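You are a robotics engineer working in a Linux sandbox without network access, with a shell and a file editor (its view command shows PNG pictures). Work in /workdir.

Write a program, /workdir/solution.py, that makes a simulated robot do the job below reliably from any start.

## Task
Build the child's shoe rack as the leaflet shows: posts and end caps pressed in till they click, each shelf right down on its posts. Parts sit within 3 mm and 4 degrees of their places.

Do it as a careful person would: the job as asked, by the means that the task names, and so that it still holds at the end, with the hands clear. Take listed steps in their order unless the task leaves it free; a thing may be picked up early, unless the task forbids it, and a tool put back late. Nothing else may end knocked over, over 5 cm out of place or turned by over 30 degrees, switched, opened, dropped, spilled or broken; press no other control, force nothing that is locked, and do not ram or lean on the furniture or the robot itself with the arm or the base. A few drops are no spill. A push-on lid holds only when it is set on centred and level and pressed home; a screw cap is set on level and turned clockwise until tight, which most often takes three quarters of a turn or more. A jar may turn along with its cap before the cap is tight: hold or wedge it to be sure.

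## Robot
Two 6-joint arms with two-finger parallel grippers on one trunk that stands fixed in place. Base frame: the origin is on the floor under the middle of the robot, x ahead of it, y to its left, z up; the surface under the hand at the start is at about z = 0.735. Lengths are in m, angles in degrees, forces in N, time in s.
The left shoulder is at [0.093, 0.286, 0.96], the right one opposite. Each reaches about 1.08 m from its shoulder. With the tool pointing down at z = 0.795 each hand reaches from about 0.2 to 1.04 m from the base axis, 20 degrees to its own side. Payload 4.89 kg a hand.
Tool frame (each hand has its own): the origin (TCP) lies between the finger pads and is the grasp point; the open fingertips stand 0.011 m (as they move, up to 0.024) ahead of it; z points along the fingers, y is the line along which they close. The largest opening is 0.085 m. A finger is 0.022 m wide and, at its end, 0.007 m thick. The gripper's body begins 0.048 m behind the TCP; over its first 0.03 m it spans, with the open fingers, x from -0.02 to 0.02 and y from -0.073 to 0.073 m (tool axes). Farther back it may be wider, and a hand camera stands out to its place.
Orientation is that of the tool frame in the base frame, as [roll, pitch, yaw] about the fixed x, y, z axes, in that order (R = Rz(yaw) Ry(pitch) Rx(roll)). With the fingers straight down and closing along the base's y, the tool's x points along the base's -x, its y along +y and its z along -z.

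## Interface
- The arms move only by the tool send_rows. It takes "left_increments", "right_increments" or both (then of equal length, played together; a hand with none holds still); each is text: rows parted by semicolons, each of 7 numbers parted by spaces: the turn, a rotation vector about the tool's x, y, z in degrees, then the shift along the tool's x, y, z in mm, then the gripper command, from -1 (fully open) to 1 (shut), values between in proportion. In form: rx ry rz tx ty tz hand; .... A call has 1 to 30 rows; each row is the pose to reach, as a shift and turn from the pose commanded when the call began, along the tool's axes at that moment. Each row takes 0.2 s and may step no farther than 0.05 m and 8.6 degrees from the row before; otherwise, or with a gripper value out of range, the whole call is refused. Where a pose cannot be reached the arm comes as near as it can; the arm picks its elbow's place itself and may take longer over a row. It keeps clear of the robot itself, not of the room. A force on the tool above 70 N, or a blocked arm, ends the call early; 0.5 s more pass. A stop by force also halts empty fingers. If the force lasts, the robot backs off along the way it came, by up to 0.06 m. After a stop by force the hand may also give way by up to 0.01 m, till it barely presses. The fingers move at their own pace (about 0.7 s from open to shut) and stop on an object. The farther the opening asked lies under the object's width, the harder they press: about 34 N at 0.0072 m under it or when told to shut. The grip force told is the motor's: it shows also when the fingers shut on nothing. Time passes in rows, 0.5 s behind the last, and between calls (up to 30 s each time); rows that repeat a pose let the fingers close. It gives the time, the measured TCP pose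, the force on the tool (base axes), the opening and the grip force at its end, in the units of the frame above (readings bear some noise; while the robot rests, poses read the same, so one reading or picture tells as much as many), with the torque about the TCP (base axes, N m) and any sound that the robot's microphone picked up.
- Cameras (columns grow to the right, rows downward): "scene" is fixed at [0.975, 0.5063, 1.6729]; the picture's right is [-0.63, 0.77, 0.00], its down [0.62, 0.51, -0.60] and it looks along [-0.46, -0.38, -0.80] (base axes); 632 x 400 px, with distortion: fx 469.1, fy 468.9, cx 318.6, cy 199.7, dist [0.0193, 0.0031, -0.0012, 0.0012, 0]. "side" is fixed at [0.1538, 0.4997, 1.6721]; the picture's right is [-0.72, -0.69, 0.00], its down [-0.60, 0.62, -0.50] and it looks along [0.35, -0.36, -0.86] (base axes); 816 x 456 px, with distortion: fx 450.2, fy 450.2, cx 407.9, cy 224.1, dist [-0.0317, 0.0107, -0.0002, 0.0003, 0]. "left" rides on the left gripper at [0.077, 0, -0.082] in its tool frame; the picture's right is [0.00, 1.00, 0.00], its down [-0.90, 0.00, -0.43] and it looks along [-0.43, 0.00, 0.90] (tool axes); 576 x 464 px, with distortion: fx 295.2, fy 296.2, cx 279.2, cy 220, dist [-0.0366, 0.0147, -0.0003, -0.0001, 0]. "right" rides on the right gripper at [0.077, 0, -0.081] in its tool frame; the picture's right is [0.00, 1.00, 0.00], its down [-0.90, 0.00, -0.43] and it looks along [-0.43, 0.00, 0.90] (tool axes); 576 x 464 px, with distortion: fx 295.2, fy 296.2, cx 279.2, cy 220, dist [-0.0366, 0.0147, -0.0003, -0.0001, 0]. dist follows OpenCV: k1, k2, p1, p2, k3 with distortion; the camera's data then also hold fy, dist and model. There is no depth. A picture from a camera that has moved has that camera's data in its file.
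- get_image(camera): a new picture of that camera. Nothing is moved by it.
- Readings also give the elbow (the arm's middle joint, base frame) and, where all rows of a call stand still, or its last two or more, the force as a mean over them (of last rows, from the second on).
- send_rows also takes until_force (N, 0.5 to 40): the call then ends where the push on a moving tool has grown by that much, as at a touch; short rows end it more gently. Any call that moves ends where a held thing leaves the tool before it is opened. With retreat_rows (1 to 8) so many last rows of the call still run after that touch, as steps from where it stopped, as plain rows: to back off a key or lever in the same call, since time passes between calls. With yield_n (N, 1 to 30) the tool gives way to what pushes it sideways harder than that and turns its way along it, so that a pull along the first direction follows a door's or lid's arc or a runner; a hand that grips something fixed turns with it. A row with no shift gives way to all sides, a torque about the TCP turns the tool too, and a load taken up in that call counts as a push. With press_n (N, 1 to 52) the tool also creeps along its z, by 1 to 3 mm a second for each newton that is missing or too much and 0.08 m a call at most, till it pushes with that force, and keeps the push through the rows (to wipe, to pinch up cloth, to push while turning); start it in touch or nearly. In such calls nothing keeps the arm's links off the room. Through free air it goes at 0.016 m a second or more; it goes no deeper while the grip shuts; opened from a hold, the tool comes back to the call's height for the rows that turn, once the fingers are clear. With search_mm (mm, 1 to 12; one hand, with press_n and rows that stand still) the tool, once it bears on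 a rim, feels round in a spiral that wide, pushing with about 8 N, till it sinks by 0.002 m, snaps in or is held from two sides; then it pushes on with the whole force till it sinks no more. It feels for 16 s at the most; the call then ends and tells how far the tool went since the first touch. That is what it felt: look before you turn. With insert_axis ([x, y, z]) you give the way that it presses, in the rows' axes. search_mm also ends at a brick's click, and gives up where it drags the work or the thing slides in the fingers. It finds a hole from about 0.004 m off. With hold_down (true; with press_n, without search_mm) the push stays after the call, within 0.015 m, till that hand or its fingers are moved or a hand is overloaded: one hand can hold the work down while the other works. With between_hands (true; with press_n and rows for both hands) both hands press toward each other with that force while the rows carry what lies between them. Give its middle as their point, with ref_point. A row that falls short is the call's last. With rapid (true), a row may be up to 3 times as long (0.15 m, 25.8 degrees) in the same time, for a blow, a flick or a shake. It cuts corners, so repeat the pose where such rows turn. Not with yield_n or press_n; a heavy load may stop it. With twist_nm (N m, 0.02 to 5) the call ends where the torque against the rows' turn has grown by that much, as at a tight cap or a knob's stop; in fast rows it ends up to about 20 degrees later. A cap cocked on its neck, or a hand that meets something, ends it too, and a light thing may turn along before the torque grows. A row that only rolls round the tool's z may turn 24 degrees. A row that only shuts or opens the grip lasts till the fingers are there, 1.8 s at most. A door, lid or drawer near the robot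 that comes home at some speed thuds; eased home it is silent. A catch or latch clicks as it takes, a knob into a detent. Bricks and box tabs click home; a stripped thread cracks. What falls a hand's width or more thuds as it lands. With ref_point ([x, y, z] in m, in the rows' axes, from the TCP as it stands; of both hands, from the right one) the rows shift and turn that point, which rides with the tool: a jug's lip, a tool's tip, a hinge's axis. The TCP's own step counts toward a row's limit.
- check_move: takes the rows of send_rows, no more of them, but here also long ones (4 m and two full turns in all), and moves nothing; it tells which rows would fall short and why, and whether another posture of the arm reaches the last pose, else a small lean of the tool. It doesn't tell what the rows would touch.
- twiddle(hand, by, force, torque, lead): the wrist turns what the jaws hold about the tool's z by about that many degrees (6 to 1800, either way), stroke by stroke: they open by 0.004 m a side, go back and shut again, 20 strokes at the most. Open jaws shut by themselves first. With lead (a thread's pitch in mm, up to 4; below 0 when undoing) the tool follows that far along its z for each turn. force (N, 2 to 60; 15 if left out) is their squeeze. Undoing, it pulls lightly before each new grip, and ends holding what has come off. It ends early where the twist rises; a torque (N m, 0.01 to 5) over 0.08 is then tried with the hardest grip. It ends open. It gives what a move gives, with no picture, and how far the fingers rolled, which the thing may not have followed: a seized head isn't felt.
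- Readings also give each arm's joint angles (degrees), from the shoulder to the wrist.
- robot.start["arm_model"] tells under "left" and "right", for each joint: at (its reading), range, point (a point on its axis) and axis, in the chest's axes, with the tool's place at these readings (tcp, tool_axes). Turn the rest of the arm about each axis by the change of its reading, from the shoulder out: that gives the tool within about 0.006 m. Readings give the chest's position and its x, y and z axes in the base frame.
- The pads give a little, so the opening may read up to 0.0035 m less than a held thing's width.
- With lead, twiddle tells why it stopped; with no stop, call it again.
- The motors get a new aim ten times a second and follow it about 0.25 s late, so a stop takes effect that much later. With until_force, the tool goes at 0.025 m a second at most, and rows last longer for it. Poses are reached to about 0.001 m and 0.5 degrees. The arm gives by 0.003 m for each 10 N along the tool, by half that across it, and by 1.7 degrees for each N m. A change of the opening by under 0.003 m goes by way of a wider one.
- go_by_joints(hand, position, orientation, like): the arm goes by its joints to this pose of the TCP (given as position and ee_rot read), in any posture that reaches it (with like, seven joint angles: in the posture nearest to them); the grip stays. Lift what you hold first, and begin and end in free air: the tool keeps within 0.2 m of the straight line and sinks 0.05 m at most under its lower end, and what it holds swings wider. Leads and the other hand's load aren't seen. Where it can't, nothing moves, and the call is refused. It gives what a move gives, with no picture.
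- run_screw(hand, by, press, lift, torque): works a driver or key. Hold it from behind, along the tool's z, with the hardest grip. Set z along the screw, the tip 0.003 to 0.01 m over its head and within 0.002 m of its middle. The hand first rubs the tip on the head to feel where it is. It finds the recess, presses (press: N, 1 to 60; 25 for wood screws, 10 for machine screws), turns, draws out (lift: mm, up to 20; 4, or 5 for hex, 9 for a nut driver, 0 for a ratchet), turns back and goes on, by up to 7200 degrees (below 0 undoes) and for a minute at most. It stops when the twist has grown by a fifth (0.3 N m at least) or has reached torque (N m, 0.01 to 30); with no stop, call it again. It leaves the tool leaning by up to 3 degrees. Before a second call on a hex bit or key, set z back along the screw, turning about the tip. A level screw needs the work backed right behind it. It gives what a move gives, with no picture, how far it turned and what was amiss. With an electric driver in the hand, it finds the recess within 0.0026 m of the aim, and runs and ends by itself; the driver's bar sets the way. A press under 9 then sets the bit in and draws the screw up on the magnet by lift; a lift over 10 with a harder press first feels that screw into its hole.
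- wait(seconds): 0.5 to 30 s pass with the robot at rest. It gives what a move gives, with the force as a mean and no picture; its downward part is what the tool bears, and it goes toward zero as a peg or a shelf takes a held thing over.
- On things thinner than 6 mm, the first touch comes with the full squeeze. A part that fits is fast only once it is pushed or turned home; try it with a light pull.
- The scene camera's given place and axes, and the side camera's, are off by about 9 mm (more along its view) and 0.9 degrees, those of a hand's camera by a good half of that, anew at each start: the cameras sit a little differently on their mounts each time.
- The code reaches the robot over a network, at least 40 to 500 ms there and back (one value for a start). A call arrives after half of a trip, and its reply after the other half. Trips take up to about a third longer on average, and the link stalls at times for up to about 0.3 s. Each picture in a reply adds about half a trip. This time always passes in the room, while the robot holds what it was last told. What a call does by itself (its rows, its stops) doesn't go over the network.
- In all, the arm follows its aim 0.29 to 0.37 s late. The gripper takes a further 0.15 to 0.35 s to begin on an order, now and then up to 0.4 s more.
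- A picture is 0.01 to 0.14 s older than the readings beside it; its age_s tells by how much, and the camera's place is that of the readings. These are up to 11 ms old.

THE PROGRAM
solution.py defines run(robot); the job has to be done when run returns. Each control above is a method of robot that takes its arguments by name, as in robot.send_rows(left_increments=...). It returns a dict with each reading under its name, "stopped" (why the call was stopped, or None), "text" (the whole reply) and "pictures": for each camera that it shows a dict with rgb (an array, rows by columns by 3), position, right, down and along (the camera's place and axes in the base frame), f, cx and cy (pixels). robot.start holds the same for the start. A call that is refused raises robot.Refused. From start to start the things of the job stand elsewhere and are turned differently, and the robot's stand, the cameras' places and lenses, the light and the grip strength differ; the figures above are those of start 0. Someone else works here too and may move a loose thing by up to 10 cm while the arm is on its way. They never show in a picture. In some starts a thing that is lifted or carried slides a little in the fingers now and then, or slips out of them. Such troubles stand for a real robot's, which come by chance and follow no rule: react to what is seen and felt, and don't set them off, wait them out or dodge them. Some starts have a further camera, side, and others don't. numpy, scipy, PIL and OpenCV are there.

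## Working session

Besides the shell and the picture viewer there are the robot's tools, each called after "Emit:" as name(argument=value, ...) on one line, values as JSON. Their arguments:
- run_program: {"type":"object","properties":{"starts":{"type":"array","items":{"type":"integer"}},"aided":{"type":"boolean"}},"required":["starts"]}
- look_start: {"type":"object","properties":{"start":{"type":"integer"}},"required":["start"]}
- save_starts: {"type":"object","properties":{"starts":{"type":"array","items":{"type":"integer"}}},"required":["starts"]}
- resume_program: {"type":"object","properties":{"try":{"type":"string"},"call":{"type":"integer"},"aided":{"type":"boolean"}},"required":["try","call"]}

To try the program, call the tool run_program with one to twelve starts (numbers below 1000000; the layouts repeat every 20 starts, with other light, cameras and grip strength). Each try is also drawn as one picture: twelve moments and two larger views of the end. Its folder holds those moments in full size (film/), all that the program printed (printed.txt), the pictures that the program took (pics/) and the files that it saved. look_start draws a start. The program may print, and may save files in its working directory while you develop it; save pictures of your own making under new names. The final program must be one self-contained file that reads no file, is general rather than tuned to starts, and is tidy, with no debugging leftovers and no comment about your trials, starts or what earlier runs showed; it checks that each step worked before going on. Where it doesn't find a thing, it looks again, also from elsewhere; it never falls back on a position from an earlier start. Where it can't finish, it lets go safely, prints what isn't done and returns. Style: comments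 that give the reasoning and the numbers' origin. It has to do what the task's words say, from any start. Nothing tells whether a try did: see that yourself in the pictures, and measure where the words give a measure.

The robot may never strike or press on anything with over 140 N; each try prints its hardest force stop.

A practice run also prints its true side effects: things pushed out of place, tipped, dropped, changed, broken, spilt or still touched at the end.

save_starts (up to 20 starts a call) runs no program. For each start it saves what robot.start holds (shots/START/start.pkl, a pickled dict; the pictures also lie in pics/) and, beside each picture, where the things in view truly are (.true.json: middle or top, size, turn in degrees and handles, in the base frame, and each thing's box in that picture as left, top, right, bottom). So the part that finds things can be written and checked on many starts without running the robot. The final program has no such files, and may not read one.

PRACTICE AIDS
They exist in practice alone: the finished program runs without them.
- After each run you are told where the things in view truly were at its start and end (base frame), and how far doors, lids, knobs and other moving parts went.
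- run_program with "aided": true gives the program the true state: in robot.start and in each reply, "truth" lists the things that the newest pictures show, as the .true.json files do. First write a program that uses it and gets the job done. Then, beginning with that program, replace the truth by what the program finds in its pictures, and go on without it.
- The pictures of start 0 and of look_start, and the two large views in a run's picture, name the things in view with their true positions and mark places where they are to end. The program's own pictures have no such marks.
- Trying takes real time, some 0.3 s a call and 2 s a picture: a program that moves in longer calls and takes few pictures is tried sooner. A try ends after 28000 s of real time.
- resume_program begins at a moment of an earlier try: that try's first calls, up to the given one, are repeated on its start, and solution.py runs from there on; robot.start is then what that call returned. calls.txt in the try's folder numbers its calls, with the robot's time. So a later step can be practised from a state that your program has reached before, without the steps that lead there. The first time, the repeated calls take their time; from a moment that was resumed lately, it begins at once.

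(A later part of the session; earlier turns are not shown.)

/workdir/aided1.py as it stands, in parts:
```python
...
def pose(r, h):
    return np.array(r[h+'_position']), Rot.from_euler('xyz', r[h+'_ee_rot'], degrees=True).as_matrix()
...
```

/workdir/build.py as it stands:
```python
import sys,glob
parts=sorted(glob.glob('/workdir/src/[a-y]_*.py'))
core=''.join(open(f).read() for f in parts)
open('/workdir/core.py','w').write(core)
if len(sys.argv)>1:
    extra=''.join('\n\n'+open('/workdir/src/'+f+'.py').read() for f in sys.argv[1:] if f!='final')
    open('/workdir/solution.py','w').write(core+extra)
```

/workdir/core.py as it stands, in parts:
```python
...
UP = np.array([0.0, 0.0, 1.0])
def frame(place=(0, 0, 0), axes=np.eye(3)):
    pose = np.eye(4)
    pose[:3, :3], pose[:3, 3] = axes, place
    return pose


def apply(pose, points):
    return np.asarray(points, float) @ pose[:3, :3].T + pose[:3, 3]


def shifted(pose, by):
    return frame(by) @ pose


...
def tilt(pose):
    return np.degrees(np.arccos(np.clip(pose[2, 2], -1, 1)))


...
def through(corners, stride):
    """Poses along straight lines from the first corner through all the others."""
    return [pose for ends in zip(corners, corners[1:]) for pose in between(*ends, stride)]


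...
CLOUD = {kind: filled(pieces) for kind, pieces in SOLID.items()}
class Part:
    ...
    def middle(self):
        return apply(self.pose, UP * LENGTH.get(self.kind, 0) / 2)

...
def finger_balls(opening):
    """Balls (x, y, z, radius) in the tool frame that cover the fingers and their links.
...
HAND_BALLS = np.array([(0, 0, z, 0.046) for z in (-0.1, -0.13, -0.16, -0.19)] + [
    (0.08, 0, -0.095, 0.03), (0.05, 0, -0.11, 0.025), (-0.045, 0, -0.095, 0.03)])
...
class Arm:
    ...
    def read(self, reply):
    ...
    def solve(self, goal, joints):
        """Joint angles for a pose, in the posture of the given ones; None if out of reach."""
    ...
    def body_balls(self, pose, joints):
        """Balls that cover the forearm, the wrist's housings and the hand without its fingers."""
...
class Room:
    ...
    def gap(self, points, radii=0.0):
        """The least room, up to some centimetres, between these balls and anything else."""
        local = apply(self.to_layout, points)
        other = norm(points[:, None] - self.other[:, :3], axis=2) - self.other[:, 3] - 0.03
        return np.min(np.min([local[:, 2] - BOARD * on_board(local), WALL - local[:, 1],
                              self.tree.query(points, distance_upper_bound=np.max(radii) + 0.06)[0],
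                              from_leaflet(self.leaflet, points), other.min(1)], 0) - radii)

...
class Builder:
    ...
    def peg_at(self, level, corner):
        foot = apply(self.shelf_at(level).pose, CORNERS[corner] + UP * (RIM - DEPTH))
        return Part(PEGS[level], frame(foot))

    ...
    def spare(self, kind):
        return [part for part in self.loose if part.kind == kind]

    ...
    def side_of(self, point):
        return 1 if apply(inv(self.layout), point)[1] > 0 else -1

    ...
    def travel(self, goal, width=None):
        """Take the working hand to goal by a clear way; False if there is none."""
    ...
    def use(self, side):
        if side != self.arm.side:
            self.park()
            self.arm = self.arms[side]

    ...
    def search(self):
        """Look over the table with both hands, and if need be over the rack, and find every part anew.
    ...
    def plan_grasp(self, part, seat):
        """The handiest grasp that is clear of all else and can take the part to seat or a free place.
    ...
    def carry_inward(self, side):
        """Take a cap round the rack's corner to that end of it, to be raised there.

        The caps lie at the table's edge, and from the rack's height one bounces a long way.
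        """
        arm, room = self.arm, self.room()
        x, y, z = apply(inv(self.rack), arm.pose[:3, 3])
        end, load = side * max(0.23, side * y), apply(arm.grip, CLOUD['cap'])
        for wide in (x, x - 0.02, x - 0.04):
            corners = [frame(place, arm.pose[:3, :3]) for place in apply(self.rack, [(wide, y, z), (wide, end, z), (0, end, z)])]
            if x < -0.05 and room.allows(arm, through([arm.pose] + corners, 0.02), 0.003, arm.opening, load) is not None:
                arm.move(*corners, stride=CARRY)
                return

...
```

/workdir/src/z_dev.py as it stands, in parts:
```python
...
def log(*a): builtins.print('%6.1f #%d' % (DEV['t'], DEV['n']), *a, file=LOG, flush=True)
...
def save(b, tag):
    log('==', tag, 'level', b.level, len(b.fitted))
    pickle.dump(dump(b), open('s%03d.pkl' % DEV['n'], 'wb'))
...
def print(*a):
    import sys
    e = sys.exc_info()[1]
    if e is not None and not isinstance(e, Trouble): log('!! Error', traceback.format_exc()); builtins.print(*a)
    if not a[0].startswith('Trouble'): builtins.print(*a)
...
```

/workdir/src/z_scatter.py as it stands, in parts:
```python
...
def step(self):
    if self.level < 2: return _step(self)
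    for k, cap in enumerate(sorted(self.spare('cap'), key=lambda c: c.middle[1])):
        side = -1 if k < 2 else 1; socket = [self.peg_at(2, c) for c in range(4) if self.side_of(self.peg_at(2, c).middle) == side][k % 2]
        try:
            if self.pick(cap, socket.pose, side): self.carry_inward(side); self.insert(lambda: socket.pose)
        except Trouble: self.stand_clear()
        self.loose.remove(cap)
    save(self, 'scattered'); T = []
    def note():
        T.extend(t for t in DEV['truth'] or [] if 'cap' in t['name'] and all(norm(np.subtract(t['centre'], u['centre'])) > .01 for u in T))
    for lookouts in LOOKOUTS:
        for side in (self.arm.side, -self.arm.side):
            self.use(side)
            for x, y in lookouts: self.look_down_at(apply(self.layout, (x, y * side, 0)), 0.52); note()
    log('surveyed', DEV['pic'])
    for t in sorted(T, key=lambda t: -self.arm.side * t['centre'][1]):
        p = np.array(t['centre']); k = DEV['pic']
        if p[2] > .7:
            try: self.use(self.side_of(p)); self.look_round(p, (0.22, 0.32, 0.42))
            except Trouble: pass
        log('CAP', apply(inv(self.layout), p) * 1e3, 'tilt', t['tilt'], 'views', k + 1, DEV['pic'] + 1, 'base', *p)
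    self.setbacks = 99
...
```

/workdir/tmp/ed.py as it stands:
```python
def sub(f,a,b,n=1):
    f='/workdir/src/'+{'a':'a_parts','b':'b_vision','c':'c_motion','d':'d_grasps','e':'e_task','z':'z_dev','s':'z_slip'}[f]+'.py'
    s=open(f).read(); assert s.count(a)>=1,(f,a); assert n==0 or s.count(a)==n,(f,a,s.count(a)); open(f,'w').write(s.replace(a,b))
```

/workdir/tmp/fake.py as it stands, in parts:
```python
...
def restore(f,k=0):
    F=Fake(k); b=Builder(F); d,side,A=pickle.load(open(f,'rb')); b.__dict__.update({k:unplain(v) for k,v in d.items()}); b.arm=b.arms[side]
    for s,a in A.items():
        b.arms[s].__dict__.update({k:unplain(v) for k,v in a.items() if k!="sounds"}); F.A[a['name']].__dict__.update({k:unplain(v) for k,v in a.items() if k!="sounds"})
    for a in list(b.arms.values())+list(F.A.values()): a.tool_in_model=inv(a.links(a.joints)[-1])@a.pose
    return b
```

Emit:
resume_program(try="027_start21", call=227, aided=true)

```text
start 21: the program ran to its end; ended at 533 s after 124 calls; force stops 0; side effects: rack cap0 on the floor; picture: runs/029_start21/film.png
truly, at the start (base frame, m): blue rack shelf middle [0.502, 0.042, 0.761], turned -90.0 degrees; yellow rack shelf middle [0.397, 0.345, 0.761], turned -90.0 degrees; red rack shelf middle [0.397, -0.261, 0.761], turned -90.0 degrees; steel post middle [0.575, 0.405, 0.817], turned -90.0 degrees; steel post middle [0.575, 0.353, 0.817], turned -90.0 degrees; steel post middle [0.575, 0.301, 0.817], turned -90.0 degrees; steel post middle [0.575, 0.249, 0.817], turned -90.0 degrees; steel post middle [0.575, -0.165, 0.817], turned -90.0 degrees; steel post middle [0.575, -0.217, 0.817], turned -90.0 degrees; steel post middle [0.575, -0.269, 0.817], turned -90.0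 degrees; steel post middle [0.575, -0.321, 0.817], turned -90.0 degrees; end cap middle [0.327, 0.132, 0.758], turned -90.0 degrees; end cap middle [0.327, 0.072, 0.758], turned -90.0 degrees; end cap middle [0.337, 0.017, 0.758], turned -108.0 degrees; end cap middle [0.311, -0.089, 0.758], turned 42.0 degrees; post block middle [0.575, 0.327, 0.754], turned -90.0 degrees
truly, at the end (base frame, m): blue rack shelf middle [0.501, 0.042, 0.761], turned -90.0 degrees; yellow rack shelf middle [0.501, 0.042, 0.905], turned -90.0 degrees; red rack shelf middle [0.501, 0.042, 1.049], turned -90.0 degrees; steel post middle [0.405, 0.163, 0.977], turned -90.0 degrees; steel post middle [0.597, 0.163, 0.977], turned -90.0 degrees; steel post middle [0.405, 0.163, 0.833], turned -94.0 degrees; steel post middle [0.597, 0.163, 0.833], turned -90.0 degrees; steel post middle [0.597, -0.079, 0.833], turned -90.0 degrees; steel post middle [0.405, -0.079, 0.833], turned -90.0 degrees; steel post middle [0.597, -0.079, 0.977], turned -90.0 degrees; steel post middle [0.405, -0.079, 0.977], turned -90.0 degrees; end cap middle [0.255, 0.042, 0.015], turned -46.0 degrees; end cap middle [0.327, 0.072, 0.758], turned -90.0 degrees; end cap middle [0.335, 0.019, 0.758], turned -87.0 degrees; end cap middle [0.489, -0.239, 0.758], turned -67.0 degrees
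Not fitted: cap, cap, cap, cap
239:F-cap; 249:the cap has left the fingers; 264:F-cap; 288:F-cap
```

```bash
cd /workdir; grep -E "FORCED|CAP|surveyed|!!|Error" runs/029*/log.txt | cut -c1-150
```

```text
 364.5 #239 FORCED cap [  -3.7 -232.5  293.5]
 379.0 #249 !! read: the cap has left the fingers (pic 3, share 0.92)
 405.2 #264 FORCED cap [-166.8  -22.6  197.6]
 438.9 #288 FORCED cap [-175.9   88.3  253.8]
 484.6 #324 surveyed 28
 499.2 #332 CAP [-175.4   29.5   22.9] tilt 0 views 29 33 base 0.327 0.072 0.758
 499.2 #332 CAP [-247.4   -0.5 -720.1] tilt 180 views 33 33 base 0.255 0.042 0.015
 516.6 #341 CAP [-167.3  -23.5   22.9] tilt 0 views 33 37 base 0.335 0.019 0.758
 529.2 #349 CAP [ -13.1 -281.3   22.9] tilt 180 views 37 41 base 0.489 -0.239 0.758
```

```bash
cd /workdir; head -42 runs/029*/log.txt | cut -c1-190
```

```text
   0.0 #227   grasp right [0. 0. 0.] slant 0 at [ 0.   0.  40.5] way (1, array([ 0.,  0., 50.])) w 40 cpu 0.1
 345.5 #229   locate p0 0.88 cap [310.8 -89.2 757.7] yaw 0.0 tilt 0.0 vs truth [-0.2 -0.2 -0.3] tilt 0
 347.9 #231   settle 2 miss 1.0
 347.9 #232   locate p1 0.87 cap [310.5 -89.4 757.7] yaw 0.0 tilt 0.0 vs truth [-0.5 -0.4 -0.3] tilt 0
 362.9 #238     r [ 498.7 -189.9 1069.2] [-0.2, 0.0, -0.7] 0.0355 None  thud
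 364.5 #239 FORCED cap [  -3.7 -232.5  293.5]
 367.1 #241   grasp right [  0. -15.   0.] slant 15 at [-5.2  0.  39.8] way (1, array([ 0.,  0., 50.])) w 40 cpu 0.1
 371.0 #243   locate p2 1.00 cap [336.6  17.5 757.8] yaw 0.0 tilt 0.0 vs truth [-0.4  0.5 -0.2] tilt 0
 373.5 #245   settle 2 miss 0.6
 373.5 #246   locate p3 0.92 cap [336.6  17.4 757.9] yaw 0.0 tilt 0.0 vs truth [-0.4  0.4 -0.1] tilt 0
 379.0 #249 !! read: the cap has left the fingers (pic 3, share 0.92)
 385.4 #252   grasp left [ 0.  0. 30.] slant 0 at [ 0.   0.  40.5] way (1, array([ 0.,  0., 50.])) w 40 cpu 0.1
 389.5 #254   locate p4 0.86 cap [336.6  18.2 757.9] yaw 0.0 tilt 0.0 vs truth [ 0.6  0.2 -0.1] tilt 0
 389.5 #254   grasp left [  0. -15.   0.] slant 15 at [-5.2  0.  39.8] way (1, array([ 0.,  0., 50.])) w 40 cpu 0.1
 392.1 #256   locate p5 0.98 cap [336.6  18.3 758.3] yaw 0.0 tilt 0.0 vs truth [0.6 0.3 0.3] tilt 0
 393.6 #257   settle 1 miss 0.6
 393.6 #258   locate p6 0.99 cap [336.6  18.  758.5] yaw 0.0 tilt 0.0 vs truth [0.6 0.  0.5] tilt 0
 403.6 #263     l [331.1  20.  971.8] [-1.1, 0.2, 0.4] 0.0355 None  thud
 405.2 #264 FORCED cap [-166.8  -22.6  197.6]
 408.4 #266   grasp left [  0.   0. -30.] slant 0 at [ 0.   0.  40.5] way (1, array([ 0.,  0., 50.])) w 40 cpu 0.1
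 411.5 #268   locate p7 0.91 cap [327.5 132.1 758. ] yaw 0.0 tilt 0.0 vs truth [0.5 0.1 0. ] tilt 0
 414.2 #270   settle 2 miss 0.2
 414.2 #271   locate p8 0.75 cap [327.1  71.7 758. ] yaw 0.0 tilt 0.0 vs truth [ 0.1 -0.3  0. ] tilt 0
 414.2 #271   grasp left [ 0.  0. 30.] slant 0 at [ 0.   0.  40.5] way (1, array([ 0.,  0., 50.])) w 40 cpu 0.1
 417.9 #273   locate p9 0.88 cap [335.4  19.  758.1] yaw 0.0 tilt 0.0 vs truth [ 0.4 -0.   0.1] tilt 0
 417.9 #273   grasp left [  0. -15.   0.] slant 15 at [-5.2  0.  39.8] way (1, array([ 0.,  0., 50.])) w 40 cpu 0.1
 420.7 #275   locate p10 0.72 cap [327.8 133.1 758.3] yaw 0.0 tilt 0.0 vs truth [0.8 1.1 0.3] tilt 0
 420.7 #275   grasp left [  0. -15.   0.] slant 15 at [-5.2  0.  39.8] way (1, array([ 0.,  0., 50.])) w 40 cpu 0.1
 422.5 #277   locate p11 0.82 cap [327.6 132.3 758.5] yaw 0.0 tilt 0.0 vs truth [0.6 0.3 0.5] tilt 0
 426.8 #281   settle 4 miss 0.9
 426.8 #282   locate p12 0.98 cap [327.5 132.4 758.7] yaw 0.0 tilt 0.0 vs truth [0.5 0.4 0.7] tilt 0
 437.3 #287     l [ 321.6  131.  1029.4] [1.1, -0.2, 1.1] 0.0364 None  thud
 438.9 #288     l [ 321.6  131.  1029.4] [0.3, 0.1, 0.2] 0.0 None  thud, thud
 438.9 #288 FORCED cap [-175.9   88.3  253.8]
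 441.6 #290 == scattered level 2 8
 484.6 #324 surveyed 28
 499.2 #332 CAP [-175.4   29.5   22.9] tilt 0 views 29 33 base 0.327 0.072 0.758
 499.2 #332 CAP [-247.4   -0.5 -720.1] tilt 180 views 33 33 base 0.255 0.042 0.015
 516.6 #341 CAP [-167.3  -23.5   22.9] tilt 0 views 33 37 base 0.335 0.019 0.758
 529.2 #349 CAP [ -13.1 -281.3   22.9] tilt 180 views 37 41 base 0.489 -0.239 0.758
 533.2 #351 end cpu 16
```

```bash
cd /workdir; cat > tmp/t38.py <<'E'
from fake import *
for run,n in (('027_start21',227),('027_start30',None),('027_start23',None)):
  import re
  n=n or int(re.search(r'#(\d+) == fit_peg level 2 8',open('runs/%s/log.txt'%run).read())[1])
  for k in range(4):
    b=restore('runs/%s/s%03d.pkl'%(run,n)); cap=sorted(b.spare('cap'),key=lambda c:c.middle[1])[k]; side=-1 if k<2 else 1
    b.use(side); socket=[b.peg_at(2,c) for c in range(4) if b.side_of(b.peg_at(2,c).middle)==side][k%2]
    g,way,w=b.plan_grasp(cap,socket.pose); a=b.arm; b.travel(shifted(cap.pose@g,UP*.05),.028); a.load=cap; a.grip=inv(g)
    p0=a.pose; b.carry_inward(side); print(run,k,round(180-tilt(g)),apply(inv(b.rack),p0[:3,3]),apply(inv(b.rack),a.pose[:3,3]))
    if norm(a.pose-p0)<1e-6:
        room=b.room(); x,y,z=apply(inv(b.rack),a.pose[:3,3]); end=side*.23; wide=x-.02; q=a.joints
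        for P in through([a.pose]+[frame(p,a.pose[:3,:3]) for p in apply(b.rack,[(wide,y,z),(wide,end,z),(0,end,z)])],.02):
            hand=np.vstack([finger_balls(.028),HAND_BALLS]); q2=a.solve(P,q); q=q if q2 is None else q2; B=a.body_balls(P,q)
            G=(room.gap(apply(P,hand[:,:3]),hand[:,3]),room.gap(apply(P@a.grip,CLOUD['cap'])),room.gap(B[:,:3],B[:,3]))
            if min(G)<.003 or q2 is None: print('   ',apply(inv(b.rack),P[:3,3]),np.array(G)*1e3,q2 is None,q); break
E
tmp/r tmp/t38.py
```

```text
027_start21 0 0 [-0.19 -0.13  0.07] [-0.   -0.23  0.07]
027_start21 1 15 [-0.17 -0.03  0.07] [ 0.   -0.23  0.07]
027_start21 2 0 [-0.17  0.03  0.07] [0.   0.23 0.07]
027_start21 3 0 [-0.17  0.09  0.07] [0.   0.23 0.07]
027_start30 0 0 [-0.2  -0.12  0.07] [ 0.   -0.23  0.07]
027_start30 1 0 [-0.18 -0.03  0.07] [ 0.   -0.23  0.07]
027_start30 2 0 [-0.2   0.04  0.07] [-0.    0.23  0.07]
027_start30 3 0 [-0.2   0.12  0.07] [0.   0.23 0.07]
027_start23 0 0 [-0.2  -0.12  0.07] [-0.   -0.23  0.07]
027_start23 1 0 [-0.17 -0.03  0.07] [ 0.   -0.23  0.07]
027_start23 2 15 [-0.17  0.02  0.07] [0.   0.23 0.07]
027_start23 3 0 [-0.19  0.12  0.07] [-0.    0.23  0.07]
```

```bash
cd /workdir; sed -e 's/g,way,w=b.plan_grasp(cap,socket.pose);/g=grasp_of(*HOLD["cap"],turn("y",-15)@down());/' tmp/t38.py > tmp/t39.py; tmp/r tmp/t39.py
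```

```text
027_start21 0 15 [-0.19 -0.13  0.07] [ 0.   -0.23  0.07]
027_start21 1 15 [-0.17 -0.03  0.07] [ 0.   -0.23  0.07]
027_start21 2 15 [-0.18  0.03  0.07] [-0.18  0.03  0.07]
    [-0.2   0.18  0.07] [56.99 50.   56.99] True [ 22.8   -5.74   0.   156.02 164.12  95.78  22.1 ]
027_start21 3 15 [-0.18  0.09  0.07] [-0.18  0.09  0.07]
    [-0.2   0.18  0.07] [58.23 50.   58.23] True [ 22.31  -5.69   0.   156.16 164.35  95.66  21.62]
027_start30 0 15 [-0.2  -0.12  0.07] [-0.2  -0.12  0.07]
    [-0.22 -0.18  0.07] [64.28 50.   80.12] True [ 38.71  -8.09   0.   156.72 160.38  99.25  37.84]
027_start30 1 15 [-0.18 -0.03  0.07] [-0.18 -0.03  0.07]
    [-0.2  -0.19  0.07] [52.51 50.   69.42] True [ 32.53  -8.42   0.   157.39 161.64  97.94  31.73]
027_start30 2 15 [-0.2   0.04  0.07] [-0.2   0.04  0.07]
    [-0.22  0.19  0.07] [57.08 50.   78.27] True [ 38.28  -8.19   0.   157.13 160.85  99.2   37.31]
027_start30 3 15 [-0.2   0.12  0.07] [-0.2   0.12  0.07]
    [-0.22  0.19  0.07] [64.28 50.   75.71] True [ 37.8   -8.86   0.   157.62 160.75  99.1   36.83]
027_start23 0 15 [-0.2  -0.12  0.07] [ 0.   -0.23  0.07]
027_start23 1 15 [-0.18 -0.03  0.07] [ 0.   -0.23  0.07]
027_start23 2 15 [-0.17  0.02  0.07] [0.   0.23 0.07]
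027_start23 3 15 [-0.2   0.12  0.07] [0.   0.23 0.07]
```

```bash
cd /workdir; cat > tmp/p5.py <<'E'
from ed import *
sub('e','''        end, load = side * max(0.23, side * y), apply(arm.grip, CLOUD['cap'])
        for wide in (x, x - 0.02, x - 0.04):
            corners = [frame(place, arm.pose[:3, :3]) for place in apply(self.rack, [(wide, y, z), (wide, end, z), (0, end, z)])]
''','''        bend, end = side * np.maximum((0.13, 0.23), side * y)
        load = apply(arm.grip, CLOUD['cap'])
        for wide in (x, x - 0.02, x - 0.04):
            places = [(wide, y, z), (wide, bend, z), (wide + 0.08, end, z), (0, end, z)]
            corners = [frame(place, arm.pose[:3, :3]) for place in apply(self.rack, places)]
''')
E
tmp/r tmp/p5.py; python3 build.py; tmp/r tmp/t39.py | grep -v True;  tmp/r tmp/t38.py | grep -v True
python3 - <<'E'
s=open('/workdir/src/z_scatter.py').read()
s=s.replace("        self.loose.remove(cap)\n","        cap.pose = was\n").replace("        try:\n            if self.pick","        was = cap.pose\n        try:\n            if self.pick").replace("    save(self, 'scattered')","    self.loose = []; save(self, 'scattered')")
open('/workdir/src/z_scatter.py','w').write(s)
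E
python3 build.py z_dev z_slip z_scatter
```

```text
027_start21 0 15 [-0.19 -0.13  0.07] [ 0.   -0.23  0.07]
027_start21 1 15 [-0.17 -0.03  0.07] [ 0.   -0.23  0.07]
027_start21 2 15 [-0.18  0.03  0.07] [0.   0.23 0.07]
027_start21 3 15 [-0.18  0.09  0.07] [-0.    0.23  0.07]
027_start30 0 15 [-0.2  -0.12  0.07] [-0.   -0.23  0.07]
027_start30 1 15 [-0.18 -0.03  0.07] [ 0.   -0.23  0.07]
027_start30 2 15 [-0.2   0.04  0.07] [-0.    0.23  0.07]
027_start30 3 15 [-0.2   0.12  0.07] [-0.    0.23  0.07]
027_start23 0 15 [-0.2  -0.12  0.07] [ 0.   -0.23  0.07]
027_start23 1 15 [-0.18 -0.03  0.07] [ 0.   -0.23  0.07]
027_start23 2 15 [-0.17  0.02  0.07] [0.   0.23 0.07]
027_start23 3 15 [-0.2   0.12  0.07] [0.   0.23 0.07]
027_start21 0 0 [-0.19 -0.13  0.07] [-0.   -0.23  0.07]
027_start21 1 15 [-0.17 -0.03  0.07] [ 0.   -0.23  0.07]
027_start21 2 0 [-0.17  0.03  0.07] [0.   0.23 0.07]
027_start21 3 0 [-0.17  0.09  0.07] [0.   0.23 0.07]
027_start30 0 0 [-0.2  -0.12  0.07] [ 0.   -0.23  0.07]
027_start30 1 0 [-0.18 -0.03  0.07] [ 0.   -0.23  0.07]
027_start30 2 0 [-0.2   0.04  0.07] [-0.    0.23  0.07]
027_start30 3 0 [-0.2   0.12  0.07] [0.   0.23 0.07]
027_start23 0 0 [-0.2  -0.12  0.07] [-0.   -0.23  0.07]
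027_start23 1 0 [-0.17 -0.03  0.07] [ 0.   -0.23  0.07]
027_start23 2 15 [-0.17  0.02  0.07] [0.   0.23 0.07]
027_start23 3 0 [-0.19  0.12  0.07] [-0.    0.23  0.07]
```

Emit:
run_program(starts=[22,24,25,26,28,32], aided=true)

```text
start 22: the program ran to its end; ended at 539 s after 363 calls; force stops 0; side effects: none; picture: runs/030_start22/film.png
truly, at the start (base frame, m): blue rack shelf middle [0.602, -0.008, 0.761], turned -90.0 degrees; yellow rack shelf middle [0.497, 0.295, 0.761], turned -90.0 degrees; red rack shelf middle [0.504, -0.345, 0.761], turned 93.0 degrees; steel post middle [0.675, 0.355, 0.817], turned -90.0 degrees; steel post middle [0.675, 0.303, 0.817], turned -90.0 degrees; steel post middle [0.675, 0.251, 0.817], turned -90.0 degrees; steel post middle [0.675, 0.199, 0.817], turned -90.0 degrees; steel post middle [0.675, -0.215, 0.817], turned -90.0 degrees; steel post middle [0.675, -0.267, 0.817], turned -90.0 degrees; steel post middle [0.675, -0.319, 0.817], turned -90.0 degrees; steel post middle [0.675, -0.371, 0.817], turned -90.0 degrees; end cap middle [0.405, 0.126, 0.758], turned -62.0 degrees; end cap middle [0.427, 0.022, 0.758], turned -90.0 degrees; end cap middle [0.408, -0.029, 0.758], turned -45.0 degrees; end cap middle [0.399, -0.132, 0.758], turned 82.0 degrees; post block middle [0.675, 0.277, 0.754], turned -90.0 degrees
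truly, at the end (base frame, m): blue rack shelf middle [0.601, -0.008, 0.761], turned -89.0 degrees; yellow rack shelf middle [0.6, -0.008, 0.905], turned -89.0 degrees; red rack shelf middle [0.6, -0.008, 1.049], turned 91.0 degrees; steel post middle [0.503, 0.111, 0.977], turned -90.0 degrees; steel post middle [0.695, 0.114, 0.977], turned -90.0 degrees; steel post middle [0.503, 0.112, 0.833], turned -90.0 degrees; steel post middle [0.695, 0.114, 0.833], turned -90.0 degrees; steel post middle [0.699, -0.128, 0.833], turned -89.0 degrees; steel post middle [0.507, -0.13, 0.833], turned -89.0 degrees; steel post middle [0.698, -0.128, 0.977], turned -90.0 degrees; steel post middle [0.506, -0.131, 0.977], turned -90.0 degrees; end cap middle [0.534, 0.253, 0.756], turned 2.0 degrees; end cap middle [0.595, 0.223, 0.758], turned -76.0 degrees; end cap middle [0.546, -0.159, 0.758], turned -45.0 degrees; end cap middle [0.63, -0.212, 0.758], turned 82.0 degrees
Not fitted: cap, cap, cap, cap
249:F-cap; 263:F-cap; 277:F-cap; 292:F-cap

start 24: the program ran to its end; ended at 555 s after 350 calls; force stops 0; side effects: none; picture: runs/030_start24/film.png
truly, at the start (base frame, m): blue rack shelf middle [0.594, 0.053, 0.761], turned 87.0 degrees; yellow rack shelf middle [0.497, 0.345, 0.761], turned -90.0 degrees; red rack shelf middle [0.497, -0.261, 0.761], turned -90.0 degrees; steel post middle [0.675, 0.405, 0.817], turned -90.0 degrees; steel post middle [0.675, 0.353, 0.817], turned -90.0 degrees; steel post middle [0.675, 0.301, 0.817], turned -90.0 degrees; steel post middle [0.675, 0.249, 0.817], turned -90.0 degrees; steel post middle [0.675, -0.165, 0.817], turned -90.0 degrees; steel post middle [0.675, -0.217, 0.817], turned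 -90.0 degrees; steel post middle [0.675, -0.269, 0.817], turned -90.0 degrees; steel post middle [0.675, -0.321, 0.817], turned -90.0 degrees; end cap middle [0.416, 0.164, 0.758], turned 168.0 degrees; end cap middle [0.427, 0.072, 0.758], turned -90.0 degrees; end cap middle [0.427, 0.012, 0.758], turned -90.0 degrees; end cap middle [0.427, -0.048, 0.758], turned -90.0 degrees; post block middle [0.675, -0.243, 0.754], turned -90.0 degrees
truly, at the end (base frame, m): blue rack shelf middle [0.593, 0.052, 0.761], turned 87.0 degrees; yellow rack shelf middle [0.593, 0.051, 0.905], turned -93.0 degrees; red rack shelf middle [0.593, 0.051, 1.049], turned -93.0 degrees; steel post middle [0.502, 0.177, 0.977], turned -90.0 degrees; steel post middle [0.694, 0.168, 0.977], turned -90.0 degrees; steel post middle [0.503, 0.177, 0.833], turned -90.0 degrees; steel post middle [0.695, 0.168, 0.833], turned -90.0 degrees; steel post middle [0.684, -0.074, 0.833], turned -90.0 degrees; steel post middle [0.492, -0.065, 0.833], turned -90.0 degrees; steel post middle [0.683, -0.074, 0.977], turned -90.0 degrees; steel post middle [0.491, -0.065, 0.977], turned -90.0 degrees; end cap middle [0.426, 0.401, 0.758], turned 174.0 degrees; end cap middle [0.615, 0.27, 0.758], turned -89.0 degrees; end cap middle [0.553, -0.13, 0.758], turned -90.0 degrees; end cap middle [0.696, -0.077, 1.083], turned -91.0 degrees
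Not fitted: cap, cap, cap, cap
238:F-cap; 250:F-cap; 265:F-cap; 279:F-cap

start 25: the program ran to its end; ended at 518 s after 336 calls; force stops 0; side effects: none; picture: runs/030_start25/film.png
truly, at the start (base frame, m): blue rack shelf middle [0.652, -0.008, 0.761], turned -90.0 degrees; yellow rack shelf middle [0.547, 0.295, 0.761], turned -90.0 degrees; red rack shelf middle [0.547, -0.311, 0.761], turned -90.0 degrees; steel post middle [0.725, 0.355, 0.817], turned -90.0 degrees; steel post middle [0.725, 0.303, 0.817], turned -90.0 degrees; steel post middle [0.725, 0.251, 0.817], turned -90.0 degrees; steel post middle [0.725, 0.199, 0.817], turned -90.0 degrees; steel post middle [0.725, -0.215, 0.817], turned -90.0 degrees; steel post middle [0.725, -0.267, 0.817], turned -90.0 degrees; steel post middle [0.725, -0.319, 0.817], turned -90.0 degrees; steel post middle [0.725, -0.371, 0.817], turned -90.0 degrees; end cap middle [0.477, 0.082, 0.758], turned -90.0 degrees; end cap middle [0.477, 0.022, 0.758], turned -90.0 degrees; end cap middle [0.485, -0.03, 0.758], turned 151.0 degrees; end cap middle [0.477, -0.098, 0.758], turned -90.0 degrees; post block middle [0.725, 0.277, 0.754], turned -90.0 degrees
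truly, at the end (base frame, m): blue rack shelf middle [0.65, -0.009, 0.761], turned -90.0 degrees; yellow rack shelf middle [0.65, -0.009, 0.905], turned -90.0 degrees; red rack shelf middle [0.65, -0.009, 1.049], turned -90.0 degrees; steel post middle [0.554, 0.112, 0.977], turned -90.0 degrees; steel post middle [0.746, 0.112, 0.977], turned -90.0 degrees; steel post middle [0.554, 0.112, 0.833], turned -90.0 degrees; steel post middle [0.746, 0.112, 0.833], turned -90.0 degrees; steel post middle [0.746, -0.13, 0.833], turned -90.0 degrees; steel post middle [0.554, -0.13, 0.833], turned -90.0 degrees; steel post middle [0.746, -0.13, 0.977], turned -90.0 degrees; steel post middle [0.554, -0.13, 0.977], turned -81.0 degrees; end cap middle [0.654, 0.22, 0.758], turned -90.0 degrees; end cap middle [0.477, 0.022, 0.758], turned -88.0 degrees; end cap middle [0.57, -0.167, 0.756], turned 22.0 degrees; end cap middle [0.705, -0.071, 0.772], turned -84.0 degrees
Not fitted: cap, cap, cap, cap
234:F-cap; 247:F-cap; 257:the cap has left the fingers; 271:F-cap

start 26: the program ran to its end; ended at 534 s after 351 calls; force stops 0; side effects: none; picture: runs/030_start26/film.png
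truly, at the start (base frame, m): blue rack shelf middle [0.552, 0.087, 0.761], turned -91.0 degrees; yellow rack shelf middle [0.453, 0.392, 0.761], turned -91.0 degrees; red rack shelf middle [0.441, -0.213, 0.761], turned -91.0 degrees; steel post middle [0.632, 0.449, 0.817], turned -91.0 degrees; steel post middle [0.631, 0.397, 0.817], turned -91.0 degrees; steel post middle [0.63, 0.345, 0.817], turned -91.0 degrees; steel post middle [0.629, 0.293, 0.817], turned -91.0 degrees; steel post middle [0.621, -0.121, 0.817], turned -91.0 degrees; steel post middle [0.62, -0.173, 0.817], turned -91.0 degrees; steel post middle [0.619, -0.225, 0.817], turned -91.0 degrees; steel post middle [0.618, -0.277, 0.817], turned -91.0 degrees; end cap middle [0.383, 0.227, 0.758], turned -24.0 degrees; end cap middle [0.378, 0.121, 0.758], turned -91.0 degrees; end cap middle [0.376, 0.061, 0.758], turned -91.0 degrees; end cap middle [0.375, 0.001, 0.758], turned -91.0 degrees; post block middle [0.619, -0.199, 0.754], turned -91.0 degrees
truly, at the end (base frame, m): blue rack shelf middle [0.552, 0.086, 0.761], turned -91.0 degrees; yellow rack shelf middle [0.552, 0.087, 0.905], turned -91.0 degrees; red rack shelf middle [0.552, 0.087, 1.049], turned -91.0 degrees; steel post middle [0.458, 0.209, 0.977], turned -91.0 degrees; steel post middle [0.65, 0.206, 0.977], turned -91.0 degrees; steel post middle [0.458, 0.209, 0.833], turned -91.0 degrees; steel post middle [0.65, 0.206, 0.833], turned -91.0 degrees; steel post middle [0.647, -0.036, 0.833], turned -91.0 degrees; steel post middle [0.455, -0.033, 0.833], turned -91.0 degrees; steel post middle [0.646, -0.036, 0.977], turned -91.0 degrees; steel post middle [0.454, -0.033, 0.977], turned -91.0 degrees; end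 cap middle [0.59, 0.321, 0.758], turned -7.0 degrees; end cap middle [0.633, 0.241, 0.758], turned -75.0 degrees; end cap middle [0.576, -0.183, 0.756], turned -131.0 degrees; end cap middle [0.609, -0.073, 0.756], turned 5.0 degrees
Not fitted: cap, cap, cap, cap
237:F-cap; 252:F-cap; 268:F-cap; 281:F-cap

start 28: the program ran to its end; ended at 640 s after 335 calls; force stops 0; side effects: none; picture: runs/030_start28/film.png
truly, at the start (base frame, m): blue rack shelf middle [0.501, 0.036, 0.761], turned -90.0 degrees; yellow rack shelf middle [0.396, 0.339, 0.761], turned -90.0 degrees; red rack shelf middle [0.396, -0.267, 0.761], turned -90.0 degrees; steel post middle [0.573, 0.399, 0.817], turned -90.0 degrees; steel post middle [0.574, 0.347, 0.817], turned -90.0 degrees; steel post middle [0.574, 0.295, 0.817], turned -90.0 degrees; steel post middle [0.574, 0.243, 0.817], turned -90.0 degrees; steel post middle [0.574, -0.171, 0.817], turned -90.0 degrees; steel post middle [0.574, -0.223, 0.817], turned -90.0 degrees; steel post middle [0.574, -0.275, 0.817], turned -90.0 degrees; steel post middle [0.574, -0.327, 0.817], turned -90.0 degrees; end cap middle [0.326, 0.126, 0.758], turned -90.0 degrees; end cap middle [0.326, 0.066, 0.758], turned -90.0 degrees; end cap middle [0.326, 0.006, 0.758], turned -90.0 degrees; end cap middle [0.302, -0.078, 0.758], turned 73.0 degrees; post block middle [0.574, 0.321, 0.754], turned -90.0 degrees
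truly, at the end (base frame, m): blue rack shelf middle [0.5, 0.036, 0.761], turned -90.0 degrees; yellow rack shelf middle [0.499, 0.036, 0.905], turned -90.0 degrees; red rack shelf middle [0.499, 0.036, 1.049], turned -90.0 degrees; steel post middle [0.403, 0.157, 0.977], turned -90.0 degrees; steel post middle [0.595, 0.157, 0.977], turned -90.0 degrees; steel post middle [0.403, 0.157, 0.833], turned -90.0 degrees; steel post middle [0.595, 0.158, 0.833], turned -90.0 degrees; steel post middle [0.596, -0.084, 0.833], turned -90.0 degrees; steel post middle [0.404, -0.085, 0.833], turned -90.0 degrees; steel post middle [0.595, -0.085, 0.977], turned -90.0 degrees; steel post middle [0.403, -0.085, 0.977], turned -90.0 degrees; end cap middle [0.497, 0.284, 0.756], turned -142.0 degrees; end cap middle [0.51, 0.319, 0.758], turned 40.0 degrees; end cap middle [0.436, -0.105, 0.758], turned -76.0 degrees; end cap middle [0.474, -0.109, 0.757], turned -179.0 degrees
Not fitted: cap, cap, cap, cap
223:F-cap; 237:F-cap; 251:F-cap; 264:F-cap

start 32: the program ran to its end; ended at 515 s after 343 calls; force stops 0; side effects: none; picture: runs/030_start32/film.png
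truly, at the start (base frame, m): blue rack shelf middle [0.552, -0.008, 0.761], turned -90.0 degrees; yellow rack shelf middle [0.447, 0.295, 0.761], turned -90.0 degrees; red rack shelf middle [0.447, -0.311, 0.761], turned -90.0 degrees; steel post middle [0.625, 0.355, 0.817], turned -90.0 degrees; steel post middle [0.625, 0.303, 0.817], turned -90.0 degrees; steel post middle [0.625, 0.251, 0.817], turned -90.0 degrees; steel post middle [0.625, 0.199, 0.817], turned -90.0 degrees; steel post middle [0.625, -0.215, 0.817], turned -90.0 degrees; steel post middle [0.625, -0.267, 0.817], turned -90.0 degrees; steel post middle [0.625, -0.319, 0.817], turned -90.0 degrees; steel post middle [0.625, -0.371, 0.817], turned -90.0 degrees; end cap middle [0.383, 0.126, 0.758], turned 146.0 degrees; end cap middle [0.377, 0.022, 0.758], turned -90.0 degrees; end cap middle [0.377, -0.038, 0.758], turned -90.0 degrees; end cap middle [0.377, -0.098, 0.758], turned -90.0 degrees; post block middle [0.625, 0.277, 0.754], turned -90.0 degrees
truly, at the end (base frame, m): blue rack shelf middle [0.55, -0.008, 0.761], turned -90.0 degrees; yellow rack shelf middle [0.55, -0.009, 0.905], turned -90.0 degrees; red rack shelf middle [0.55, -0.009, 1.049], turned -90.0 degrees; steel post middle [0.454, 0.112, 0.977], turned -90.0 degrees; steel post middle [0.646, 0.112, 0.977], turned -80.0 degrees; steel post middle [0.454, 0.113, 0.833], turned -90.0 degrees; steel post middle [0.646, 0.112, 0.833], turned -90.0 degrees; steel post middle [0.646, -0.13, 0.833], turned -104.0 degrees; steel post middle [0.454, -0.129, 0.833], turned -90.0 degrees; steel post middle [0.646, -0.13, 0.977], turned -90.0 degrees; steel post middle [0.454, -0.13, 0.977], turned -90.0 degrees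; end cap middle [0.485, 0.221, 0.758], turned -125.0 degrees; end cap middle [0.551, 0.222, 0.758], turned -86.0 degrees; end cap middle [0.368, -0.039, 0.758], turned -88.0 degrees; end cap middle [0.56, -0.227, 0.758], turned -74.0 degrees
Not fitted: cap, cap, cap, cap
236:F-cap; 246:the cap has left the fingers; 258:the cap has left the fingers; 272:F-cap
```

```bash
cd /workdir; for r in runs/030*; do echo $r; grep -E "FORCED|CAP|surveyed|!!|Error|MISS" $r/log.txt | cut -c1-110; done
```

```text
runs/030_start22
 358.0 #249 FORCED cap [  27.5 -205.3  314.4]
 384.8 #263 FORCED cap [ -57.7 -150.8  329.6]
 410.3 #277 FORCED cap [ -6.5 230.4 234.8]
 436.1 #292 FORCED cap [-54.4 155.8 317.2]
 475.8 #328 surveyed 94
 489.9 #336 CAP [-68.  260.5  20.9] tilt 74 views 95 99 base 0.534 0.253 0.756
 501.2 #344 CAP [ -7.  230.5  22.9] tilt 0 views 99 103 base 0.595 0.223 0.758
 519.8 #353 CAP [ -55.9 -151.5   22.9] tilt 0 views 103 107 base 0.546 -0.159 0.758
 533.7 #361 CAP [  28.1 -204.5   22.9] tilt 0 views 107 111 base 0.63 -0.212 0.758
runs/030_start24
 369.2 #238 FORCED cap [  93.3 -120.2  358.6]
 394.4 #250 FORCED cap [ -49. -173.  300.]
 424.6 #265 FORCED cap [ 13.4 227.7 306.5]
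 450.3 #279 FORCED cap [  0.3 236.2 249.4]
 497.4 #315 surveyed 88
 509.7 #323 CAP [-177.   358.    23.3] tilt 0 views 89 93 base 0.426 0.401 0.758
 520.6 #331 CAP [ 12.3 227.3  23.3] tilt 0 views 93 97 base 0.615 0.27 0.758
 534.5 #340 CAP [  94.  -119.5  348.3] tilt 0 views 97 101 base 0.696 -0.077 1.083
 549.2 #348 CAP [ -48.9 -172.8   23.3] tilt 0 views 101 105 base 0.553 -0.13 0.758
runs/030_start25
 352.2 #234 FORCED cap [  53.7 -176.5  328. ]
 376.9 #247 FORCED cap [   0.7 -233.2  252.6]
 392.1 #257 !! read: the cap has left the fingers (pic 68, share 0.90)
 416.3 #271 FORCED cap [  2.4 228.7 224.8]
 459.6 #307 surveyed 86
 469.2 #315 CAP [  1.3 228.6  23.4] tilt 0 views 87 91 base 0.654 0.22 0.758
 486.0 #323 CAP [-175.5   30.5   23.4] tilt 0 views 91 95 base 0.477 0.022 0.758
 494.8 #326 CAP [ 52.6 -62.3  37.4] tilt 0 views 95 96 base 0.705 -0.071 0.772
 512.6 #334 CAP [ -82.4 -158.4   21.4] tilt 74 views 96 100 base 0.57 -0.167 0.756
runs/030_start26
 350.5 #237 FORCED cap [  82.6 -141.   347.3]
 378.5 #252 FORCED cap [ -43.  -166.3  323.7]
 408.1 #268 FORCED cap [ 79.3 155.4 335.6]
 432.7 #281 FORCED cap [-77.9 121.3 354.5]
 473.5 #316 surveyed 88
 484.9 #324 CAP [ 33.5 234.   22.7] tilt 180 views 89 93 base 0.59 0.321 0.758
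 500.4 #332 CAP [ 78.2 154.9  22.7] tilt 0 views 93 97 base 0.633 0.241 0.758
 517.6 #341 CAP [  60.6 -159.5   20.7] tilt 74 views 97 101 base 0.609 -0.073 0.756
 530.3 #349 CAP [  29.9 -270.2   20.7] tilt 74 views 101 105 base 0.576 -0.183 0.756
runs/030_start28
 403.5 #223 FORCED cap [  -0.6 -228.   175.2]
 435.8 #237 FORCED cap [ -64.8 -139.4  340.1]
 467.4 #251 FORCED cap [ -3.6 229.4 250.1]
 495.4 #264 FORCED cap [ -1.8 230.8 170.7]
 553.1 #300 surveyed 88
 573.3 #308 CAP [  9.3 283.4  22.9] tilt 180 views 89 93 base 0.51 0.319 0.758
 592.2 #316 CAP [ -3.8 248.4  20.9] tilt 74 views 93 97 base 0.497 0.284 0.756
 612.0 #325 CAP [ -66.  -140.4   22.9] tilt 0 views 97 101 base 0.436 -0.105 0.758
 633.5 #333 CAP [ -28.  -144.5   21.9] tilt 90 views 101 105 base 0.474 -0.109 0.757
runs/030_start32
 350.6 #236 FORCED cap [   7.4 -219.   320.9]
 365.8 #246 !! read: the cap has left the fingers (pic 68, share 0.96)
 392.5 #258 !! read: the cap has left the fingers (pic 70, share 0.94)
 417.3 #272 FORCED cap [-56.3 149.2 328.8]
 459.7 #308 surveyed 88
 469.6 #316 CAP [ -2.  229.4  23.4] tilt 0 views 89 93 base 0.551 0.222 0.758
 481.8 #324 CAP [-68.  228.4  23.4] tilt 180 views 93 97 base 0.485 0.221 0.758
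 497.8 #333 CAP [-185.2  -31.5   23.4] tilt 0 views 97 101 base 0.368 -0.039 0.758
 510.4 #341 CAP [   6.7 -219.6   23.4] tilt 0 views 101 105 base 0.56 -0.227 0.758
```

```bash
cd /workdir
grep -B7 -A2 "has left" runs/030_start25/log.txt runs/030_start32/log.txt | cut -d/ -f2- | cut -c20-190; grep -E "^(25[4-8]) " runs/030_start25/calls.txt
```

```text
- 359.8 #240   locate p66 0.99 cap [485.3 -30.3 757.5] yaw 0.0 tilt 0.0 vs truth [ 0.3 -0.3 -0.5] tilt 0
- 375.3 #246     r [ 648.1 -241.7 1027.4] [0.7, 0.1, 0.8] 0.0354 None  thud
- 376.9 #247 FORCED cap [   0.7 -233.2  252.6]
- 381.3 #250   grasp left [ 0.  0. 30.] slant 0 at [ 0.   0.  40.5] way (1, array([ 0.,  0., 50.])) w 40 cpu 0.2
- 385.5 #252   locate p67 0.90 cap [477.6  22.9 757.8] yaw 0.0 tilt 0.0 vs truth [ 0.6  0.9 -0.2] tilt 0
- 386.7 #253   settle 1 miss 0.7
- 386.7 #254   locate p68 0.90 cap [477.3  22.8 758.1] yaw 0.0 tilt 0.0 vs truth [0.3 0.8 0.1] tilt 0
: 392.1 #257 !! read: the cap has left the fingers (pic 68, share 0.90)
- 395.8 #259   grasp left [  0. -15.   0.] slant 15 at [-5.2  0.  39.8] way (1, array([ 0.,  0., 50.])) w 40 cpu 0.2
- 398.3 #261   locate p69 0.93 cap [477.9  82.6 758.2] yaw 0.0 tilt 0.0 vs truth [0.9 0.6 0.2] tilt 0

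- 349.1 #235     r [ 560.8 -226.5 1096.7] [-0.3, 0.1, 0.6] 0.0355 None  thud
- 350.6 #236 FORCED cap [   7.4 -219.   320.9]
- 352.9 #238   grasp right [ 0.  0. 30.] slant 0 at [ 0.   0.  40.5] way (1, array([ 0.,  0., 50.])) w 40 cpu 0.1
- 356.7 #240   locate p67 0.90 cap [378.9 -37.9 757.4] yaw 0.0 tilt 0.0 vs truth [ 1.9  0.1 -0.6] tilt 0
- 358.1 #241   settle 1 miss 1.0
- 358.1 #242   locate p68 0.96 cap [378.6 -38.1 757.3] yaw 0.0 tilt 0.0 vs truth [ 1.6 -0.1 -0.7] tilt 0
- 365.8 #246     r [338.6 -74.  832.1] [-0.2, 1.4, -0.2] 0.0 None stopped in row 7 (right hand): the held thing left the tool; the commanded pose is now the measured one 
: 365.8 #246 !! read: the cap has left the fingers (pic 68, share 0.96)
- 372.1 #249   grasp left [ 0.  0. 30.] slant 0 at [ 0.   0.  40.5] way (1, array([ 0.,  0., 50.])) w 40 cpu 0.1
- 376.1 #251   locate p69 0.88 cap [378.   22.3 757.6] yaw 0.0 tilt 0.0 vs truth [ 1.   0.3 -0.4] tilt 0
- 377.6 #252   settle 1 miss 0.9
- 377.6 #253   locate p70 0.94 cap [378.1  22.3 757.9] yaw 0.0 tilt 0.0 vs truth [ 1.1  0.3 -0.1] tilt 0
- 392.5 #258     l [ 577.9  195.2 1073. ] [0.9, -1.2, -0.1] 0.0001 None stopped in row 16 (left hand): the held thing left the tool; the commanded pose is now the measured
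: 392.5 #258 !! read: the cap has left the fingers (pic 70, share 0.94)
- 394.9 #260   grasp left [  0. -15.   0.] slant 15 at [-5.2  0.  39.8] way (1, array([ 0.,  0., 50.])) w 40 cpu 0.1
- 398.6 #262   locate p71 0.97 cap [384.2 125.8 758.1] yaw 0.0 tilt 0.0 vs truth [ 1.2 -0.2  0.1] tilt 0
254 386.8 s get_image
255 389.3 s send_rows
256 390.7 s send_rows
257 392.1 s send_rows
258 393.4 s send_rows
```

```bash
cd /workdir; cat > tmp/t40.py <<'E'
import re,glob,collections
S=collections.defaultdict(list); P=collections.Counter(); O=collections.Counter()
for f in sorted(glob.glob('runs/0[1-3]*/log.txt')):
    if f<'runs/018': continue
    kind=None
    for l in open(f):
        m=re.search(r'held p\d+ [\d.]+ d \[(.*?)\] (\w+)',l)
        if m:
            k=m[2] if m[2] in('cap','post') else 'shelf'; d=float(m[1].split()[2])
            if abs(d)>2: S[k].append(d)
        m=re.search(r'locate p\d+ [\d.]+ (\w+)',l)
        if m: kind=m[1] if m[1] in('cap','post') else 'shelf'
        if 'push short' in l and 'MISS' not in l: P[kind]+=1
        if 'has left the fingers' in l: O[kind]+=1; print(f[5:17],l[:60].strip())
for k in S: print(k,P[k],'out',O[k],'slides',len(S[k]),sorted(S[k]))
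E
tmp/r tmp/t40.py
```

```text
018_start9/l 308.1 #238 !! read: the cap has left the fingers (pic 76, s
019_start1/l 580.9 #330 !! read: the red has left the fingers (pic 114,
019_start1/l 674.7 #378 !! read: the red has left the fingers (pic 134,
019_start10/ 464.5 #281 !! read: the red has left the fingers (pic 95, s
020_start10/ 153.0 #88 !! read: the post has left the fingers (pic 32, s
020_start10/ 607.5 #357 !! read: the yellow has left the fingers (pic 92
020_start10/ 1173.3 #701 !! read: the yellow has left the fingers (pic 15
020_start10/ 1370.3 #818 !! read: the yellow has left the fingers (pic 18
020_start10/ 1500.0 #892 !! read: the yellow has left the fingers (pic 20
020_start10/ 1715.8 #1019 !! read: the yellow has left the fingers (pic 2
020_start10/ 1879.4 #1114 !! read: the yellow has left the fingers (pic 2
020_start10/ 3329.2 #2001 !! read: the yellow has left the fingers (pic 4
020_start10/ 3598.8 #2163 !! read: the yellow has left the fingers (pic 4
020_start10/ 3852.3 #2314 !! read: the yellow has left the fingers (pic 4
020_start10/ 4320.6 #2596 !! read: the yellow has left the fingers (pic 5
020_start10/ 4517.0 #2712 !! read: the yellow has left the fingers (pic 5
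020_start10/ 4769.0 #2864 !! read: the yellow has left the fingers (pic 5
020_start3/l 456.2 #306 !! read: the red has left the fingers (pic 91, s
020_start3/l 543.3 #358 !! read: the cap has left the fingers (pic 108,
026_start18/ 387.3 #202 !! read: the yellow has left the fingers (pic 62
027_start27/ 317.5 #196 !! read: the red has left the fingers (pic 60, s
027_start27/ 467.5 #273 !! read: the cap has left the fingers (pic 83, s
029_start21/ 379.0 #249 !! read: the cap has left the fingers (pic 3, sh
030_start25/ 392.1 #257 !! read: the cap has left the fingers (pic 68, s
030_start32/ 365.8 #246 !! read: the cap has left the fingers (pic 68, s
030_start32/ 392.5 #258 !! read: the cap has left the fingers (pic 70, s
shelf 52 out 18 slides 4 [4.0, 4.2, 4.3, 5.1]
cap 59 out 7 slides 1 [2.2]
post 252 out 1 slides 16 [-6.7, -3.4, -2.4, -2.2, -2.2, -2.1, 2.4, 2.6, 3.7, 4.0, 5.0, 5.7, 7.2, 9.0, 10.4, 12.9]
```

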